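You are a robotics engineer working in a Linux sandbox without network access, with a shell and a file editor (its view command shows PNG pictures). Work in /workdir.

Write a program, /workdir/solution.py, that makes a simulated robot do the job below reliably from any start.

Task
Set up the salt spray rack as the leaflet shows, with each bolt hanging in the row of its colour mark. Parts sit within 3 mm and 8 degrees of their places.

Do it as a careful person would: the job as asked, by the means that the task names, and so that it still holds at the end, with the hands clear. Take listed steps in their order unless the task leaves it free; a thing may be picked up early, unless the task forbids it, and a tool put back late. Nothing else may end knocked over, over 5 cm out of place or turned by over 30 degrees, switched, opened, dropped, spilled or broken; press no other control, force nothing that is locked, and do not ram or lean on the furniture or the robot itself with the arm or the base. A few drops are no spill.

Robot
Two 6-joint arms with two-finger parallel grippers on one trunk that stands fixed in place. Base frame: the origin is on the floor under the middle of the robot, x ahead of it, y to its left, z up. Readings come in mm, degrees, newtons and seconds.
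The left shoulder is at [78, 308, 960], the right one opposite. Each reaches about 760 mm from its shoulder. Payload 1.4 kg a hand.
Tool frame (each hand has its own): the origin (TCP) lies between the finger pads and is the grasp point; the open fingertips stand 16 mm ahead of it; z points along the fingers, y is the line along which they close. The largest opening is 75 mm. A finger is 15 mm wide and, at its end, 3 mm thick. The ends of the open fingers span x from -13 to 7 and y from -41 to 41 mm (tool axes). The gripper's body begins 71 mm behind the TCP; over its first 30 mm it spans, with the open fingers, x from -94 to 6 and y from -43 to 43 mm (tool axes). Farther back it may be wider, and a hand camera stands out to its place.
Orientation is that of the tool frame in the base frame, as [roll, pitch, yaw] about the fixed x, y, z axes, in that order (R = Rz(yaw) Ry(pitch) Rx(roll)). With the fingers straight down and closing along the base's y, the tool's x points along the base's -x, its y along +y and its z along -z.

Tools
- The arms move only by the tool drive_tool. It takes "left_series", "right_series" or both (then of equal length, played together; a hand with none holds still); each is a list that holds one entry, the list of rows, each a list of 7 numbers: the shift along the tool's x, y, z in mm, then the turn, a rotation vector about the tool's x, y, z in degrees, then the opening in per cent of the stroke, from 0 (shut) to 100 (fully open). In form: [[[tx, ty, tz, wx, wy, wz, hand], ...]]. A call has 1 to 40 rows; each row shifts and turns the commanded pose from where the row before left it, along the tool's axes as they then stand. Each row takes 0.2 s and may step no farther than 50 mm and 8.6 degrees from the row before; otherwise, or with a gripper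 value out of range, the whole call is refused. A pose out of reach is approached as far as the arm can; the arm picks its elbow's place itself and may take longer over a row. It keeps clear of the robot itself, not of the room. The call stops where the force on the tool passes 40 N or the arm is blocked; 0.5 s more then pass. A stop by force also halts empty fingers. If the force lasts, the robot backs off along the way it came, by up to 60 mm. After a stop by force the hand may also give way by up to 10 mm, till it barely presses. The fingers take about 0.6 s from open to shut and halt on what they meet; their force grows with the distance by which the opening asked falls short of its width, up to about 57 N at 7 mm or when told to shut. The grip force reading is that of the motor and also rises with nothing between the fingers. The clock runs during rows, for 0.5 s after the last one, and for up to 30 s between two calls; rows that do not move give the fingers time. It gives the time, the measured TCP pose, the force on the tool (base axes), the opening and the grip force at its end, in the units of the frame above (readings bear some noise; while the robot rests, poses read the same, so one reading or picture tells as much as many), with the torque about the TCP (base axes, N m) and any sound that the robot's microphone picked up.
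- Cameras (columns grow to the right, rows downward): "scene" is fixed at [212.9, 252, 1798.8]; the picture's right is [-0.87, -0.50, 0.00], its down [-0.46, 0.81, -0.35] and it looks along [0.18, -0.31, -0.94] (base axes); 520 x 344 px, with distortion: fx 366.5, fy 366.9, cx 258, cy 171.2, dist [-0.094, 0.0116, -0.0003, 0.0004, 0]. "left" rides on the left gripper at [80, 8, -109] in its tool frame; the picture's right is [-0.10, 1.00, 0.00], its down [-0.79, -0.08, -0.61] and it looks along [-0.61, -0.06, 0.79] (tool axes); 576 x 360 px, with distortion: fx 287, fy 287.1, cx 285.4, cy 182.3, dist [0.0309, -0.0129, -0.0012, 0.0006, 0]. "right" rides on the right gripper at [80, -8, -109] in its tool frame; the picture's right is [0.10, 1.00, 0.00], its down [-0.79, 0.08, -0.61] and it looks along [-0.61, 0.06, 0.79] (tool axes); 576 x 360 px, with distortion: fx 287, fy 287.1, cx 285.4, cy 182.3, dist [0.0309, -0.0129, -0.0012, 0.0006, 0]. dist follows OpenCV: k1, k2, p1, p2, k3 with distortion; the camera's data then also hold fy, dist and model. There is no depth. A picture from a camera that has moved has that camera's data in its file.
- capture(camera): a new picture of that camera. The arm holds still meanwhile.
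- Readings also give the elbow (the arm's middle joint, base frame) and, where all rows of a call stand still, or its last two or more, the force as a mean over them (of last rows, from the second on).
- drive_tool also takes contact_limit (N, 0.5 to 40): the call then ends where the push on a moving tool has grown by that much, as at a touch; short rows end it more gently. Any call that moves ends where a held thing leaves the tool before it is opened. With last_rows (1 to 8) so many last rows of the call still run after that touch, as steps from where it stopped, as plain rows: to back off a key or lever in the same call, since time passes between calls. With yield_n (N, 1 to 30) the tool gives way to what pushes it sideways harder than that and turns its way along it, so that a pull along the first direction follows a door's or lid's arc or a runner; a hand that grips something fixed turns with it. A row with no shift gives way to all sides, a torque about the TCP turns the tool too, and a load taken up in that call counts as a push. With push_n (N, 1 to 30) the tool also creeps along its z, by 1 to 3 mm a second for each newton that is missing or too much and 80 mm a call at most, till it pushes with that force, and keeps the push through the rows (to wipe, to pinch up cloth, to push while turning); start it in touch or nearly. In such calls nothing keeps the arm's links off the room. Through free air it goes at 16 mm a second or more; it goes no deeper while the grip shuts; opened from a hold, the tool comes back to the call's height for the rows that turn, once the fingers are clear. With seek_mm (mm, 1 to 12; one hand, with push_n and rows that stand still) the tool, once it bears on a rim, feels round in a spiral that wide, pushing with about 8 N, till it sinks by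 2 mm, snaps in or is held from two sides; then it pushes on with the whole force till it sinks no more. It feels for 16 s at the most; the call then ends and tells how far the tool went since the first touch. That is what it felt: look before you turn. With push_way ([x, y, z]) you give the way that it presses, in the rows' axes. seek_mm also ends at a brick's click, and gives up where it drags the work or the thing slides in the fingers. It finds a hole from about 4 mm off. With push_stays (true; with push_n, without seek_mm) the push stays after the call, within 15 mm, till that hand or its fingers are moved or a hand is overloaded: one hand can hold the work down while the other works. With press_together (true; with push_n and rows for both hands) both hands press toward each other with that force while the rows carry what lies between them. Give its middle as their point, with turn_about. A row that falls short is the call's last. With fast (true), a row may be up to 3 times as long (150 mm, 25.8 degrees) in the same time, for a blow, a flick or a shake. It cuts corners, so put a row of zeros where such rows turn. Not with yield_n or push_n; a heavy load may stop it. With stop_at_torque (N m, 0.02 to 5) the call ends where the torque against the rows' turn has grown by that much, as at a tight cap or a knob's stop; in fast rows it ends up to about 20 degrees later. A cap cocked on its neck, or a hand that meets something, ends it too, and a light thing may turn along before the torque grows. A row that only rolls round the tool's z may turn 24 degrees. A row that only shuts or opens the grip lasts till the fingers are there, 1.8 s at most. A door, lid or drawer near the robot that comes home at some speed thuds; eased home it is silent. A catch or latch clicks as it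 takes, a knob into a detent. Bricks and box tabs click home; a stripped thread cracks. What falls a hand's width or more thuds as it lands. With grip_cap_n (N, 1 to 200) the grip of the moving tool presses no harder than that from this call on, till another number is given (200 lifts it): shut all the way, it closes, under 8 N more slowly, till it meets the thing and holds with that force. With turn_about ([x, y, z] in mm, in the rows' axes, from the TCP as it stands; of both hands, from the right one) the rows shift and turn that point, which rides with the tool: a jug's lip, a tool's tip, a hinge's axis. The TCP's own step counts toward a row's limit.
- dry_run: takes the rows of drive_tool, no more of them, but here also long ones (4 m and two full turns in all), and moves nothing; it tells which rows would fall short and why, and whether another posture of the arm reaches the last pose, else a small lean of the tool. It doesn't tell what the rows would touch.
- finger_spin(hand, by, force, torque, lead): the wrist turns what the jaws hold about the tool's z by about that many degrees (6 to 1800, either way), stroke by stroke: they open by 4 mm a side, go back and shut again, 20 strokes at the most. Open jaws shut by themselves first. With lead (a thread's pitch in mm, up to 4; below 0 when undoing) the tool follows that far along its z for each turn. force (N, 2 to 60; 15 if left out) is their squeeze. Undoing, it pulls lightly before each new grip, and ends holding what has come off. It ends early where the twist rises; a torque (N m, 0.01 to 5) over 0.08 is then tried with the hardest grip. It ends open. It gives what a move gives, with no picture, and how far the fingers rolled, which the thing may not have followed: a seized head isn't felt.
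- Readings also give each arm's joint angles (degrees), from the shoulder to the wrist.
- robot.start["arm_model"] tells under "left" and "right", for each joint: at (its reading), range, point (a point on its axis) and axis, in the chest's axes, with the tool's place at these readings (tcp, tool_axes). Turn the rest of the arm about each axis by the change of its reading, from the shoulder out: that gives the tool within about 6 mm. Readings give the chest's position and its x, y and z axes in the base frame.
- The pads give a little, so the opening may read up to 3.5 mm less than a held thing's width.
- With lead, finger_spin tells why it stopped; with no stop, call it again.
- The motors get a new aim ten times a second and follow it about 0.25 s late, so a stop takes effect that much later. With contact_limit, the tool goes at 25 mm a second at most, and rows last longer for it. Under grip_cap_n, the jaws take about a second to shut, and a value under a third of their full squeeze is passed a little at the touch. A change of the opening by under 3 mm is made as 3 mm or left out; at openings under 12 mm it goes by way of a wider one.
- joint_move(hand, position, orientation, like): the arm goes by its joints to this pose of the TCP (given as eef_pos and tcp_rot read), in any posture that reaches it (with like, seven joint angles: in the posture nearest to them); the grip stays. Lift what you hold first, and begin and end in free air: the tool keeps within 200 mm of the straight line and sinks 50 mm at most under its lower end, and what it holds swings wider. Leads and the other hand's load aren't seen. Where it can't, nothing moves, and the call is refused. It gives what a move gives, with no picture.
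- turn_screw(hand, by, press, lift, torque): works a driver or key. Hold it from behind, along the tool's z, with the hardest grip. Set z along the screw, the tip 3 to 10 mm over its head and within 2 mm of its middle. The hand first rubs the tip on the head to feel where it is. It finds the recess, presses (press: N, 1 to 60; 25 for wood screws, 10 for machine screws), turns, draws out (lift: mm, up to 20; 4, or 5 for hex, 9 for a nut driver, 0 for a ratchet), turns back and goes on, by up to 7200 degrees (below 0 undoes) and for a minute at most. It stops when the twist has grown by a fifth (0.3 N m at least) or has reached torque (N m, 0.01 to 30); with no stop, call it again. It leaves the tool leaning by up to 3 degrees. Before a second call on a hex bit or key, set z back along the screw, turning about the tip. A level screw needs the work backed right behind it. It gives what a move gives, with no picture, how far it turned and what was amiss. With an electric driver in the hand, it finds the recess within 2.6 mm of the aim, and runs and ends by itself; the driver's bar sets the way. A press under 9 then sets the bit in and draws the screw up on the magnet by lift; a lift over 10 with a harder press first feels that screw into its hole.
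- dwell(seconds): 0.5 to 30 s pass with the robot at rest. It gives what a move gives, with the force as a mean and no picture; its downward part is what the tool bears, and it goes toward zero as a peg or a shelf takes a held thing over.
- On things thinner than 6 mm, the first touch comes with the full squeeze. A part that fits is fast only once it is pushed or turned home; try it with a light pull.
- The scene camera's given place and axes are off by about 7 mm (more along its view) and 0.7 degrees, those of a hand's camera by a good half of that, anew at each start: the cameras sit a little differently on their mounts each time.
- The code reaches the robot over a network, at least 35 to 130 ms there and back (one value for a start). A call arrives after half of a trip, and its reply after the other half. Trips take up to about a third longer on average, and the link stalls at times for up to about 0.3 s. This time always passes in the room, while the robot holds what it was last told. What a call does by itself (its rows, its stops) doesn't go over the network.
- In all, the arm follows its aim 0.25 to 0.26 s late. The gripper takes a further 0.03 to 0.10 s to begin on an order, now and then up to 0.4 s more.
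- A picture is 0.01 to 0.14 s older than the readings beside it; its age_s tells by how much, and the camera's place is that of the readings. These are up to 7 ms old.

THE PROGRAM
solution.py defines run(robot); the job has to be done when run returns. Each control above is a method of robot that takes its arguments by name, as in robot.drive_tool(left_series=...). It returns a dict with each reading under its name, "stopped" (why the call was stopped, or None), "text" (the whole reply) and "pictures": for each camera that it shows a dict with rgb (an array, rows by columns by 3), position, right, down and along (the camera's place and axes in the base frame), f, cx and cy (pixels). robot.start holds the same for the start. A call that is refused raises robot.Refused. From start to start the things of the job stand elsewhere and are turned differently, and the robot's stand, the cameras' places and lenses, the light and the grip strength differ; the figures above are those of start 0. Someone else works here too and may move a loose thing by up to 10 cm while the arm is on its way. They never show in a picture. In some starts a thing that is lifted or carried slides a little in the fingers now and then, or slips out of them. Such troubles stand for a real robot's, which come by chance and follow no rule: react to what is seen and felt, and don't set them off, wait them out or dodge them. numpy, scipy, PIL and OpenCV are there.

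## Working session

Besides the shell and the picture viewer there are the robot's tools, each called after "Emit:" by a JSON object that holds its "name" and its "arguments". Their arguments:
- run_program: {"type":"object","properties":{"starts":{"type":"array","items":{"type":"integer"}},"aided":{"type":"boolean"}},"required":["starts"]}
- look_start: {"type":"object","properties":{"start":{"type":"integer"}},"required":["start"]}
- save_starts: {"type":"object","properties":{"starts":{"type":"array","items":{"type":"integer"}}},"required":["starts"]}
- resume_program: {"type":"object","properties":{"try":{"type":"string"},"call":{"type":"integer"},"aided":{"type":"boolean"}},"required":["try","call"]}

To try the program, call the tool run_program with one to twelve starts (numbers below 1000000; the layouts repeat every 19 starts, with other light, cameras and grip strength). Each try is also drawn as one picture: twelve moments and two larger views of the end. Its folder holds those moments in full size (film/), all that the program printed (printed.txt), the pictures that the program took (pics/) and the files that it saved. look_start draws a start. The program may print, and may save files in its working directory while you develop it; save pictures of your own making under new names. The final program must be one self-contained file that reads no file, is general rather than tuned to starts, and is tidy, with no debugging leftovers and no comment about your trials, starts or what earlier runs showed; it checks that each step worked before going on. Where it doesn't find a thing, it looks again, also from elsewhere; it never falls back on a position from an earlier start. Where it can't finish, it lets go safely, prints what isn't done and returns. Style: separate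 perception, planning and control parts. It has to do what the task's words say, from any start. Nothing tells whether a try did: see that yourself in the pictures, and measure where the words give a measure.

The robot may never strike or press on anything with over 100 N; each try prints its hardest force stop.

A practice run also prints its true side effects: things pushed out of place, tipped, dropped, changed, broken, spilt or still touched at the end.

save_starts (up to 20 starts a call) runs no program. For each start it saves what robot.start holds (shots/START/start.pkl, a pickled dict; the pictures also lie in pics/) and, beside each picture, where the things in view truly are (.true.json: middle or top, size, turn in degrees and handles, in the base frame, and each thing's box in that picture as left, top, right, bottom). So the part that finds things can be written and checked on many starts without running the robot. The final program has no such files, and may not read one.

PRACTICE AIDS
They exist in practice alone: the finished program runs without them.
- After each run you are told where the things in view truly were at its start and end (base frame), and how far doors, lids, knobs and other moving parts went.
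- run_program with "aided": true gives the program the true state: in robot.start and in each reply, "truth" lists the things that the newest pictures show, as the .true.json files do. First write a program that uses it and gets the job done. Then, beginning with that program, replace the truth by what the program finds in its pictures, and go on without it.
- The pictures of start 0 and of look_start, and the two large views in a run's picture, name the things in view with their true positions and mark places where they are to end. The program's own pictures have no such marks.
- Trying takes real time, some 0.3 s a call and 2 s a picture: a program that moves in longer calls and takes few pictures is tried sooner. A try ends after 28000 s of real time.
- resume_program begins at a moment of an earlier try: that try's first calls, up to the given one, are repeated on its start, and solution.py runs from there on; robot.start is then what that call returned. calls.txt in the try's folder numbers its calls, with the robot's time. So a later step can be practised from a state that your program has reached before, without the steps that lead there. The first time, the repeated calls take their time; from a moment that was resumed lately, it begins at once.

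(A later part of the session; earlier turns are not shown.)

Emit:
{"name": "run_program", "arguments": {"starts": [0,3,6,7], "aided": true}}

```text
start 0: the program ran to its end; ended at 110 s after 56 calls; force stops 0; side effects: none; picture: runs/012_start0/film.png
truly, at the start (base frame, mm): plated sample nut middle [679.0, -213.0, 747.0], turned 103.0 degrees; plated sample nut middle [578.0, -465.0, 759.0], turned -10.0 degrees; rack post middle [430.0, 265.0, 792.0], turned -90.0 degrees; rack post middle [430.0, 213.0, 792.0], turned -90.0 degrees; rack post middle [430.0, 161.0, 792.0], turned -90.0 degrees; rack post middle [430.0, 109.0, 792.0], turned -90.0 degrees; rack deck middle [560.0, 190.0, 775.0], turned -90.0 degrees; zinc sample bolt middle [633.0, -351.0, 782.0], turned 69.0 degrees; zinc sample bolt middle [477.0, -347.0, 782.0], turned 123.0 degrees; yellow sample bolt middle [365.0, -192.0, 770.0], turned -142.0 degrees; yellow sample bolt middle [458.0, -270.0, 782.0], turned -101.0 degrees; black sample bolt middle [655.0, -453.0, 770.0], turned -39.0 degrees; black sample bolt middle [363.0, -467.0, 770.0], turned -67.0 degrees; fog collector tube middle [318.0, -358.0, 756.0], turned -94.0 degrees; fog collector funnel middle [471.0, -503.0, 764.0], turned 76.0 degrees
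truly, at the end (base frame, mm): plated sample nut middle [679.0, -213.0, 747.0], turned 103.0 degrees; plated sample nut middle [474.0, -159.0, 775.0], turned 29.0 degrees; rack post middle [430.0, 265.0, 792.0], turned -90.0 degrees; rack post middle [430.0, 213.0, 792.0], turned -90.0 degrees; rack post middle [430.0, 161.0, 792.0], turned -90.0 degrees; rack post middle [430.0, 109.0, 792.0], turned -90.0 degrees; rack deck middle [560.0, 190.0, 775.0], turned -90.0 degrees; zinc sample bolt middle [633.0, -351.0, 782.0], turned 69.0 degrees; zinc sample bolt middle [477.0, -347.0, 782.0], turned 123.0 degrees; yellow sample bolt middle [365.0, -192.0, 770.0], turned -142.0 degrees; yellow sample bolt middle [458.0, -270.0, 782.0], turned -101.0 degrees; black sample bolt middle [655.0, -453.0, 770.0], turned -39.0 degrees; black sample bolt middle [363.0, -467.0, 770.0], turned -67.0 degrees; fog collector tube middle [318.0, -358.0, 756.0], turned -94.0 degrees; fog collector funnel middle [471.0, -503.0, 764.0], turned 76.0 degrees
 1.26]
  found nut None [ 574.57 -470.28  759.  ] [-0. -0.  1.]
  found nut None [ 674.4  -218.16  747.97] [-0.11  0.01  0.99]
  found bolt black [ 651.49 -458.27  776.  ] [0. 0. 1.]
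  found bolt black [ 358.72 -472.27  776.  ] [0. 0. 1.]
  found bolt yellow [ 360.75 -197.12  776.  ] [ 0. -0.  1.]
  found bolt zinc [ 472.9  -352.31  788.  ] [ 0. -0.  1.]
  found bolt yellow [ 453.82 -275.18  788.  ] [ 0. -0.  1.]
  found bolt zinc [ 628.9 -356.6  788. ] [-0.  0.  1.]
  found tube None [ 313.26 -363.36  756.86] [-1.    0.08  0.01]
  found funnel None [ 467.07 -508.18  768.  ] [-0. -0.  1.]
STEP a nut (-35.0, -74.0, 768.0) try 1
  hop 18.3 direct 18.3 arm -1 [ 7.   11.    0.   23.99  0.  ] 15 goal
    look 13 r t 84.0 0.62 115 [-0.8  -0.12 -1.89  0.13  0.33 -0.01]
    refit nut 0.68 85 [-0.4   0.08 -0.04  0.41  0.08 -0.94]
    at grip [ 0.96 -1.26  1.2 ] [-0.14 -0.41  0.05]
    gripped 23.4 44.0
    look 14 r t 89.5 0.61 95 [-0.13 -0.15 -0.4  -0.02  0.22  0.01]
    inspect  0.7 0.7 47 0.2 [-0.53  0.01  0.12  0.1  -0.23  0.16] [-1.06  0.07  0.78  0.03 -0.59  0.08]
    reach [ 2.1  -1.32  1.1  -0.09 -0.4  -0.05]
    look 15 r t 91.0 0.65 96 [-0.28 -0.5   0.29  0.03  0.11 -0.04]
    inspect  0.8 0.8 47 0.1 [ 0.   -0.02  0.04  0.06  0.07  0.03] [-0.36  0.01  0.58  0.13  0.11  0.18]
    look 16 r t 97.1 0.6 564 [-0.02  0.7  -1.31 -0.    0.08  0.19]
    inspect  0.76 0.76 47 0.2 [ 0.    0.02  0.   -0.    0.    0.01] [-0.31  0.13  0.45 -0.08 -0.04  0.41]
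    refit base 0.74 330 [-0.28  0.13  0.03 -0.01  0.02 -0.  ]
    hover [-0.27  0.62 27.83  0.08 -0.19  0.22]
    peck 0 8 [-0.09  0.79 11.46 -0.01  0.13  0.12] lead [0. 0. 0. 0. 0. 0.] [0.3, -0.3, 2.2]
    down 0.0 [-0.77 -0.27 -0.01 -0.1   0.23  0.08] [1.1, 1.0, 4.2]
    look 17 r t 103.8 0.61 588 [ 0.55 -0.83 -0.39 -0.08 -0.12 -0.  ]
    refit nut 0.7 71 [-0.77 -0.24 -0.29  0.1  -0.45  0.05]
    placed [0.91 0.47]
STEP a nut (-35.0, -119.0, 768.0) try 1
a nut: there is no way to grip a nut
STEP a nut (-35.0, -119.0, 768.0) try 2
a nut: there is no way to grip a nut
STEP a nut (-35.0, -119.0, 768.0) try 3
a nut: there is no way to grip a nut
STEP a nut (-35.0, -119.0, 768.0) try 4
Giving up: debug cap
Not done: a nut
Not done: a post
Not done: a post
Not done: a post
Not done: a post
Not done: the deck
Not done: a zinc bolt
Not done: a zinc bolt
Not done: a yellow bolt
Not done: a yellow bolt
Not done: a black bolt
Not done: a black bolt
Not done: the collector tube
Not done: the funnel
The rack is not finished.

start 3: the program ran to its end; ended at 228 s after 99 calls; force stops 0; side effects: none; picture: runs/012_start3/film.png
truly, at the start (base frame, mm): plated sample nut middle [310.0, -444.0, 752.0], turned -88.0 degrees; plated sample nut middle [608.0, -412.0, 752.0], turned -83.0 degrees; rack post middle [380.0, 265.0, 792.0], turned -90.0 degrees; rack post middle [380.0, 213.0, 792.0], turned -90.0 degrees; rack post middle [380.0, 161.0, 792.0], turned -90.0 degrees; rack post middle [380.0, 109.0, 792.0], turned -90.0 degrees; rack deck middle [510.0, 190.0, 775.0], turned -90.0 degrees; zinc sample bolt middle [495.0, -453.0, 782.0], turned 8.0 degrees; zinc sample bolt middle [371.0, -194.0, 782.0], turned 92.0 degrees; yellow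 sample bolt middle [445.0, -392.0, 782.0], turned -168.0 degrees; yellow sample bolt middle [277.0, -479.0, 750.0], turned 86.0 degrees; black sample bolt middle [314.0, -261.0, 750.0], turned 163.0 degrees; black sample bolt middle [625.0, -467.0, 770.0], turned -25.0 degrees; fog collector tube middle [431.0, -316.0, 794.0], turned 38.0 degrees; fog collector funnel middle [604.0, -273.0, 764.0], turned 133.0 degrees; salt spray rack base middle [460.0, -85.0, 770.0], turned -90.0 degrees
truly, at the end (base frame, mm): plated sample nut middle [424.0, -159.0, 775.0], turned -91.0 degrees; plated sample nut middle [608.0, -412.0, 752.0], turned -83.0 degrees; rack post middle [380.0, 265.0, 792.0], turned -90.0 degrees; rack post middle [380.0, 213.0, 792.0], turned -90.0 degrees; rack post middle [380.0, 161.0, 792.0], turned -90.0 degrees; rack post middle [380.0, 109.0, 792.0], turned -90.0 degrees; rack deck middle [510.0, 190.0, 775.0], turned -90.0 degrees; zinc sample bolt middle [495.0, -453.0, 782.0], turned 7.0 degrees; zinc sample bolt middle [371.0, -194.0, 782.0], turned 92.0 degrees; yellow sample bolt middle [445.0, -392.0, 782.0], turned -168.0 degrees; yellow sample bolt middle [277.0, -479.0, 750.0], turned 86.0 degrees; black sample bolt middle [314.0, -261.0, 750.0], turned 163.0 degrees; black sample bolt middle [544.0, -350.0, 782.0], turned 32.0 degrees; fog collector tube middle [431.0, -316.0, 794.0], turned 38.0 degrees; fog collector funnel middle [604.0, -273.0, 764.0], turned 133.0 degrees; orange cloth middle [579.0, -582.0, 761.0], its own corners [[646.0, -555.0, 757.0], [626.0, -667.0, 762.0], [633.0, -611.0, 792.0], [542.0, -496.0, 741.0]], 22% lying open
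2, 1.9]
    down 0.0 [-0.48 -0.67 -0.22  0.11 -0.19 -0.25] [-0.6, 0.5, 0.1]
    look 27 r t 170.5 0.68 593 [ 0.84  0.14 -0.66 -0.01 -0.27  0.08]
    refit nut 0.73 64 [-0.51 -0.01 -0.26  0.43 -0.14 -0.03]
    placed [0.59 0.45]
STEP a nut (-35.0, -119.0, 768.0) try 1
  hop 22.4 direct 1006.1 arm -1 [55.   11.    0.   23.99  0.  ] 50 (array([ 537., -343.,  752.]), array([0., 0., 1.]))
    look 28 r t 199.5 0.54 81 [-0.51 -0.74 -0.38 -0.11  0.25 -0.02]
    refit bolt 0.57 84 [-0.43  0.17 -0.33  0.03 -0.12 -0.04]
    at grip [ 2.18 -0.94  0.23] [ 0.04 -0.38  0.29]
    gripped 23.2 58.5
    look 29 r t 204.3 0.54 71 [-0.76 -0.35 -0.01 -0.03  0.03 -0.08]
    inspect SLID 0.47 0.57 65 5.7 [ 0.3  -0.27 -0.26  0.18  0.06 -0.18] [-7.57 -0.56  6.53  0.24 -6.78 -0.96]
      held err [ 3.36 -4.83  0.9 ] tilt 6.3 1
    reach [ 2.29 -1.    5.15 -0.17 -0.66 -0.  ]
    look 30 r t 205.9 0.57 61 [-0.81 -0.46 -0.68 -0.04  0.23 -0.03]
    inspect  0.53 0.54 62 7.2 [ 0.05  0.01  0.03  0.05  0.08 -0.06] [ -9.43   0.56   4.6   -0.2  -10.55   0.36]
      held err [ 2.82 -5.23  0.87] tilt 5.9 2
    look 31 r t 212.1 0.64 137 [-0.15 -1.25  0.96 -0.14 -0.03 -0.18]
    inspect  0.61 0.63 62 0.4 [ 0.04  0.27 -0.   -0.15  0.02  0.12] [ 0.09  0.56  0.4  -0.18  0.48  0.65]
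      held err [4.57 0.65 1.52] tilt 0.6 7
    refit base 0.8 104 [-0.07  0.14 -0.06  0.01  0.01  0.04]
    hover [-1.97 -1.26 38.65  0.17  0.59 -0.25]
    peck 0 8 [ 5.64  0.61 25.09 -0.04 -0.98  0.18] lead [0. 0. 0. 0. 0. 0.] [1.4, -0.7, 1.0]
    peck 0 13 [ 5.68  0.3  21.71 -0.18 -1.38  0.05] lead [0. 0. 0. 0. 0. 0.] [0.8, -0.5, 0.3]
    down 0.0 [ 5.87  0.27  2.74 -0.02 -1.37  0.11] [-3.4, 1.6, 1.7]
    down 0.0 [ 6.    0.19  2.65 -0.1  -1.3   0.14] [-4.6, 0.4, 3.1]
    look 32 r t 222.1 0.64 127 [ 0.22 -0.69  1.07 -0.15 -0.08 -0.07]
    refit bolt 0.67 62 [ 0.04 -0.05  0.04  0.31  0.99  0.27]
    placed [0.71 1.07]
STEP a nut (-35.0, -119.0, 768.0) try 2
a nut: there is no way to grip a nut
STEP a nut (-35.0, -119.0, 768.0) try 3
a nut: there is no way to grip a nut
STEP a nut (-35.0, -119.0, 768.0) try 4
a nut: there is no way to grip a nut
STEP a nut (-35.0, -119.0, 768.0) try 5
Giving up: debug cap
Not done: a nut
Not done: a post
Not done: a post
Not done: a post
Not done: a post
Not done: the deck
Not done: a zinc bolt
Not done: a zinc bolt
Not done: a yellow bolt
Not done: a yellow bolt
Not done: a black bolt
Not done: a black bolt
Not done: the collector tube
Not done: the funnel
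The rack is not finished.

start 6: the program ran to its end; ended at 616 s after 364 calls; force stops 0; side effects: none; picture: runs/012_start6/film.png
truly, at the start (base frame, mm): plated sample nut middle [507.0, -509.0, 759.0], turned 80.0 degrees; plated sample nut middle [321.0, -499.0, 754.0], turned -147.0 degrees; rack post middle [380.0, 215.0, 792.0], turned -90.0 degrees; rack post middle [380.0, 163.0, 792.0], turned -90.0 degrees; rack post middle [380.0, 111.0, 792.0], turned -90.0 degrees; rack post middle [380.0, 59.0, 792.0], turned -90.0 degrees; rack deck middle [510.0, 140.0, 775.0], turned -90.0 degrees; zinc sample bolt middle [449.0, -583.0, 770.0], turned -156.0 degrees; zinc sample bolt middle [607.0, -267.0, 770.0], turned 147.0 degrees; yellow sample bolt middle [438.0, -391.0, 782.0], turned 6.0 degrees; yellow sample bolt middle [456.0, -444.0, 782.0], turned 65.0 degrees; black sample bolt middle [443.0, -313.0, 782.0], turned 141.0 degrees; black sample bolt middle [601.0, -476.0, 770.0], turned -112.0 degrees; fog collector tube middle [268.0, -310.0, 756.0], turned -93.0 degrees; fog collector funnel middle [277.0, -424.0, 760.0], turned 76.0 degrees; salt spray rack base middle [460.0, -135.0, 770.0], turned -90.0 degrees
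truly, at the end (base frame, mm): plated sample nut middle [423.0, -208.0, 775.0], turned -150.0 degrees; plated sample nut middle [425.0, -253.0, 775.0], turned -150.0 degrees; rack post middle [417.0, -12.0, 796.0], turned -121.0 degrees; rack post middle [417.0, -162.0, 796.0], turned -135.0 degrees; rack post middle [505.0, -12.0, 796.0], turned -120.0 degrees; rack post middle [505.0, -162.0, 796.0], turned -120.0 degrees; rack deck middle [461.0, -87.0, 839.0], turned -90.0 degrees; zinc sample bolt middle [427.0, -42.0, 812.0], turned -149.0 degrees; zinc sample bolt middle [495.0, -42.0, 812.0], turned -150.0 degrees; yellow sample bolt middle [427.0, -87.0, 812.0], turned 30.0 degrees; yellow sample bolt middle [495.0, -86.0, 812.0], turned 90.0 degrees; black sample bolt middle [495.0, -132.0, 812.0], turned 149.0 degrees; black sample bolt middle [648.0, -515.0, 750.0], turned -30.0 degrees; fog collector tube middle [268.0, -310.0, 756.0], turned -93.0 degrees; fog collector funnel middle [277.0, -424.0, 760.0], turned 76.0 degrees; orange cloth middle [578.0, -632.0, 761.0], its own corners [[645.0, -605.0, 757.0], [626.0, -717.0, 762.0], [627.0, -661.0, 798.0], [540.0, -545.0, 741.0]], 22% lying open
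2, -0.4, 0.8]
    down 2.9447656405669704 [ 0.79  0.35  3.43 -0.04 -0.2  -0.26] [0.5, -0.3, 3.2]
    look 107 r t 573.6 0.58 201 [ 0.42 -0.37  0.03 -0.02 -0.06 -0.02]
    refit bolt 0.63 59 [-0.15  0.27  0.05  0.1   1.15 -2.62]
    placed [0.6  2.86]
STEP a black bolt (-34, 2.0, 781.7) try 1
  hop 2.7 direct 2.7 arm -1 [55.   11.    0.   23.99  0.  ] 35 goal
    look 108 r t 578.0 0.55 102 [ 0.36  0.53  0.62 -0.01 -0.06  0.06]
    refit bolt 0.69 76 [-0.01  0.06  0.03  0.22 -0.06 -1.35]
    at grip [-0.82  0.6  -0.2 ] [0.26 0.17 0.14]
    gripped 23.3 50.3
    look 109 r t 583.0 0.57 99 [-0.09 -0.12  0.46 -0.09  0.04  0.03]
    inspect SLID 0.5 0.63 63 5.7 [-0.41  1.21  0.22 -0.94 -0.16  0.46] [-7.55  1.59  2.17 -0.85 -8.    1.7 ]
      held err [ 2.6  -1.01  2.42] tilt 6.1 1
    reach [ 1.77 -1.82  5.58 -0.31 -0.49 -0.04]
    reach [ 2.45  0.34  2.98 -0.29 -0.61  0.11]
    look 110 r t 585.8 0.46 91 [ 0.06  0.27 -0.01 -0.01 -0.01  0.03]
    inspect SLID 0.6 0.75 60 5.5 [ 0.27 -0.02 -0.08 -0.03  0.19  0.01] [ 7.51 -0.17 -2.5  -0.02  7.92 -0.21]
      held err [-0.43  0.33  0.12] tilt 2.9 1
a black bolt: a move was stopped: stopped in row 1 (right hand): the held thing left the tool; the commanded pose is now the measured one
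STEP a black bolt (-34, 2.0, 781.7) try 2
    look 111 r t 594.6 0.53 189 [ 0.07  0.19 -0.12  0.06 -0.02  0.04]
    look 112 r t 597.1 0.59 212 [ 0.18  0.38  0.35  0.05 -0.06  0.05]
    look 113 r t 599.9 0.64 205 [ 0.33 -0.04  0.1   0.04 -0.04 -0.02]
    look 114 r t 602.6 0.59 405 [-0.84 -0.53 -0.2  -0.01  0.1  -0.15]
    look 115 r t 604.7 0.61 812 [-1.17 -0.1   0.81 -0.08  0.13 -0.11]
    refit bolt 0.23 36 [-0.1   0.27  0.35 -0.26 -0.06 -0.84]
    refit bolt 0.17 116 [-0.16 -1.33 -0.76  2.53  0.99 13.81]
    refit bolt 0.07 243 [ -0.33   0.05  -1.33  -0.91  -1.66 -22.64]
    refit bolt 0.08 292 [  0.68   0.92   0.25   0.58  -0.19 -27.52]
    refit bolt 0.09 187 [-0.01 -0.39 -0.29  1.21 -1.12 17.61]
    refit bolt 0.1 280 [-0.13 -0.24 -1.09  0.79 -1.84  9.43]
    refit bolt 0.09 281 [ -0.42  -0.6    0.16   1.6   -1.29 -13.53]
  found bolt black [ 642.72 -535.17  750.52] [-0.53 -0.84  0.08]
STEP a black bolt (-34, 2.0, 781.7) try 3
a black bolt: there is no way to grip a black bolt
STEP a black bolt (-34, 2.0, 781.7) try 4
a black bolt: there is no way to grip a black bolt
STEP a black bolt (-34, 2.0, 781.7) try 5
Giving up: debug cap
Not done: a black bolt
Not done: the collector tube
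Not done: the funnel
The rack is not finished.

start 7: the program ran to its end; ended at 302 s after 183 calls; force stops 0; side effects: none; picture: runs/012_start7/film.png
truly, at the start (base frame, mm): plated sample nut middle [308.0, -172.0, 759.0], turned -109.0 degrees; plated sample nut middle [489.0, -124.0, 759.0], turned 59.0 degrees; rack post middle [280.0, 365.0, 792.0], turned -90.0 degrees; rack post middle [280.0, 313.0, 792.0], turned -90.0 degrees; rack post middle [280.0, 261.0, 792.0], turned -90.0 degrees; rack post middle [280.0, 209.0, 792.0], turned -90.0 degrees; rack deck middle [410.0, 290.0, 775.0], turned -90.0 degrees; zinc sample bolt middle [369.0, -343.0, 782.0], turned -16.0 degrees; zinc sample bolt middle [548.0, -241.0, 750.0], turned 40.0 degrees; yellow sample bolt middle [189.0, -163.0, 770.0], turned 135.0 degrees; yellow sample bolt middle [240.0, -423.0, 770.0], turned -123.0 degrees; black sample bolt middle [337.0, -240.0, 782.0], turned -87.0 degrees; black sample bolt middle [338.0, -417.0, 770.0], turned 128.0 degrees; fog collector tube middle [513.0, -321.0, 782.0], turned 42.0 degrees; fog collector funnel middle [203.0, -312.0, 764.0], turned -15.0 degrees; salt spray rack base middle [360.0, 15.0, 770.0], turned -90.0 degrees
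truly, at the end (base frame, mm): plated sample nut middle [325.0, -59.0, 775.0], turned -90.0 degrees; plated sample nut middle [325.0, -104.0, 775.0], turned 28.0 degrees; rack post middle [405.0, -13.0, 796.0], turned -150.0 degrees; rack post middle [404.0, 137.0, 796.0], turned -120.0 degrees; rack post middle [317.0, -13.0, 796.0], turned -136.0 degrees; rack post middle [316.0, 137.0, 796.0], turned -89.0 degrees; rack deck middle [360.0, 63.0, 839.0], turned -90.0 degrees; zinc sample bolt middle [548.0, -241.0, 750.0], turned 40.0 degrees; yellow sample bolt middle [189.0, -163.0, 770.0], turned 135.0 degrees; yellow sample bolt middle [240.0, -423.0, 770.0], turned -123.0 degrees; black sample bolt middle [337.0, -240.0, 782.0], turned -87.0 degrees; black sample bolt middle [338.0, -417.0, 770.0], turned 128.0 degrees; fog collector tube middle [513.0, -321.0, 782.0], turned 42.0 degrees; fog collector funnel middle [203.0, -312.0, 764.0], turned -15.0 degrees; orange cloth middle [479.0, -482.0, 761.0], its own corners [[546.0, -455.0, 757.0], [526.0, -567.0, 762.0], [533.0, -511.0, 792.0], [442.0, -396.0, 741.0]], 22% lying open
73] tilt 0.6 1
    refit base 0.7 275 [-0.14  0.18 -0.   -0.01  0.   -0.03]
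    hover [-1.45  0.51 17.44  0.4   0.44 -0.14]
    peck 0 8 [ 0.18 -0.71  2.74 -0.09 -0.36 -0.09] lead [0. 0. 0. 0. 0. 0.] [0.0, -0.6, 0.2]
    down 0.0 [-0.68  0.11 -0.24 -0.1   0.03  0.02] [-3.3, 0.9, -1.1]
    look 52 l t 264.5 0.54 434 [-0.2   0.1   0.29  0.07 -0.04  0.05]
    refit deck 0.61 333 [-0.31  0.28  0.15 -0.01  0.55  0.09]
    placed [0.41 0.56]
STEP a zinc bolt (34, 92.0, 781.7) try 1
  hop 2.4 direct 2.4 arm -1 [55.   11.    0.   23.99  0.  ] 30 goal
    look 53 r t 272.2 0.65 407 [ 0.05 -0.95  0.36 -0.05  0.29 -0.2 ]
    refit bolt 0.63 92 [-0.02  0.68  0.01  0.28  1.12 -2.21]
    at grip [ 0.58 -0.32 -0.77] [-0.1   0.22  0.26]
    gripped 23.6 50.7
    look 54 r t 277.0 0.67 286 [ 0.26 -0.24  0.16  0.01 -0.01 -0.09]
    inspect  0.6 0.61 63 0.1 [-0.08  0.21  0.01 -0.64  0.31 -0.59] [-0.12  0.23  0.17 -0.43  0.46 -0.19]
      held err [1.26 0.04 0.08] tilt 1.7 0
    reach [ 1.29 -0.1   1.42 -0.07 -0.14  0.06]
    look 55 r t 278.5 0.67 300 [-0.92  0.35 -0.41  0.04  0.24  0.05]
    inspect  0.59 0.6 63 0.3 [ 0.28  0.06 -0.1  -0.13  0.25 -0.08] [ 0.73 -0.04 -0.53 -0.27  0.51 -0.52]
      held err [0.66 0.55 0.17] tilt 2.4 1
    look 56 r t 284.9 0.51 207 [ 1.27  0.06 -0.65 -0.06 -0.16 -0.01]
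    inspect  0.48 0.61 63 1.0 [ 0.1  -0.24  0.01  0.14  0.06 -0.09] [ 0.99 -1.18 -0.61  0.52  0.85 -1.55]
      held err [0.31 0.53 0.72] tilt 0.7 1
    refit deck 0.67 107 [ 0.08 -0.99  0.05  0.01 -0.01  0.16]
    hover [ 1.95 -1.41 61.31 -0.59 -0.15 -0.32]
    peck 0 8 [ 0.64 -0.7  38.49 -0.41  0.16 -0.12] lead [0. 0. 0. 0. 0. 0.] [0.8, 0.2, 1.3]
    down 3.6179690092611736 [ 2.55  4.91  5.45  0.48 -0.23  0.14] [2.3, 2.0, 3.7]
    down 3.6179690092611736 [ 2.83  2.55  5.01  0.52 -0.38 -0.04] [3.4, 5.1, 0.9]
    look 57 r t 294.2 0.58 207 [ 0.31 -0.1  -0.16 -0.02 -0.05  0.06]
    refit bolt 0.53 53 [ 0.74  0.34  0.77  0.15 -0.03  2.14]
    placed [1.08 2.15]
STEP a zinc bolt (-34, 92.0, 781.7) try 1
a zinc bolt: there is no way to grip a zinc bolt
STEP a zinc bolt (-34, 92.0, 781.7) try 2
a zinc bolt: there is no way to grip a zinc bolt
STEP a zinc bolt (-34, 92.0, 781.7) try 3
a zinc bolt: there is no way to grip a zinc bolt
STEP a zinc bolt (-34, 92.0, 781.7) try 4
Giving up: debug cap
Not done: a zinc bolt
Not done: a yellow bolt
Not done: a yellow bolt
Not done: a black bolt
Not done: a black bolt
Not done: the collector tube
Not done: the funnel
The rack is not finished.
```

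```bash
cd /workdir; ls; wc -l src/*.py dev/*.py; cat dev/build.sh; ls runs | tail -20
```

```text
__pycache__
dev
old
pics
runs
shots
solution.py
src
start0
v
   241 src/a_geometry.py
   264 src/b_models.py
   186 src/c_vision.py
   179 src/d_world.py
   246 src/e_detect.py
   133 src/e_scene.py
    74 src/f_plan.py
   207 src/f_task.py
   107 src/g_arm.py
   243 src/h_worker.py
   191 src/i_job.py
    34 dev/debug.py
    50 dev/dims.py
    39 dev/ex1.py
    13 dev/ex2.py
    33 dev/ex3.py
    22 dev/ex4.py
    39 dev/ex5.py
    43 dev/ex6.py
    23 dev/ex7.py
    24 dev/exlib.py
   101 dev/g0.py
    71 dev/g1.py
    23 dev/g2.py
    34 dev/g3.py
     8 dev/j0.py
    13 dev/j1.py
    16 dev/j2.py
     8 dev/j3.py
    17 dev/j4.py
    40 dev/kin.py
    13 dev/lib.py
    13 dev/mont.py
     6 dev/s0.py
     8 dev/s1.py
    34 dev/s2.py
    13 dev/s3.py
    16 dev/s4.py
    11 dev/s5.py
    29 dev/s6.py
    29 dev/s7.py
    30 dev/show.py
    28 dev/surv.py
    12 dev/t1.py
    11 dev/tr.py
    34 dev/v1.py
     6 dev/v2.py
  3015 total
#!/bin/bash
cd /workdir; cat src/*.py dev/debug.py "$@" > solution.py; python -m py_compile solution.py
002_start14
003_start0
004_start0
005_start0
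006_start19
006_start22
006_start25
006_start33
007_start22
008_start22
008_start3
009_start1
009_start2
010_start1
010_start2
011_start1
012_start0
012_start3
012_start6
012_start7
```

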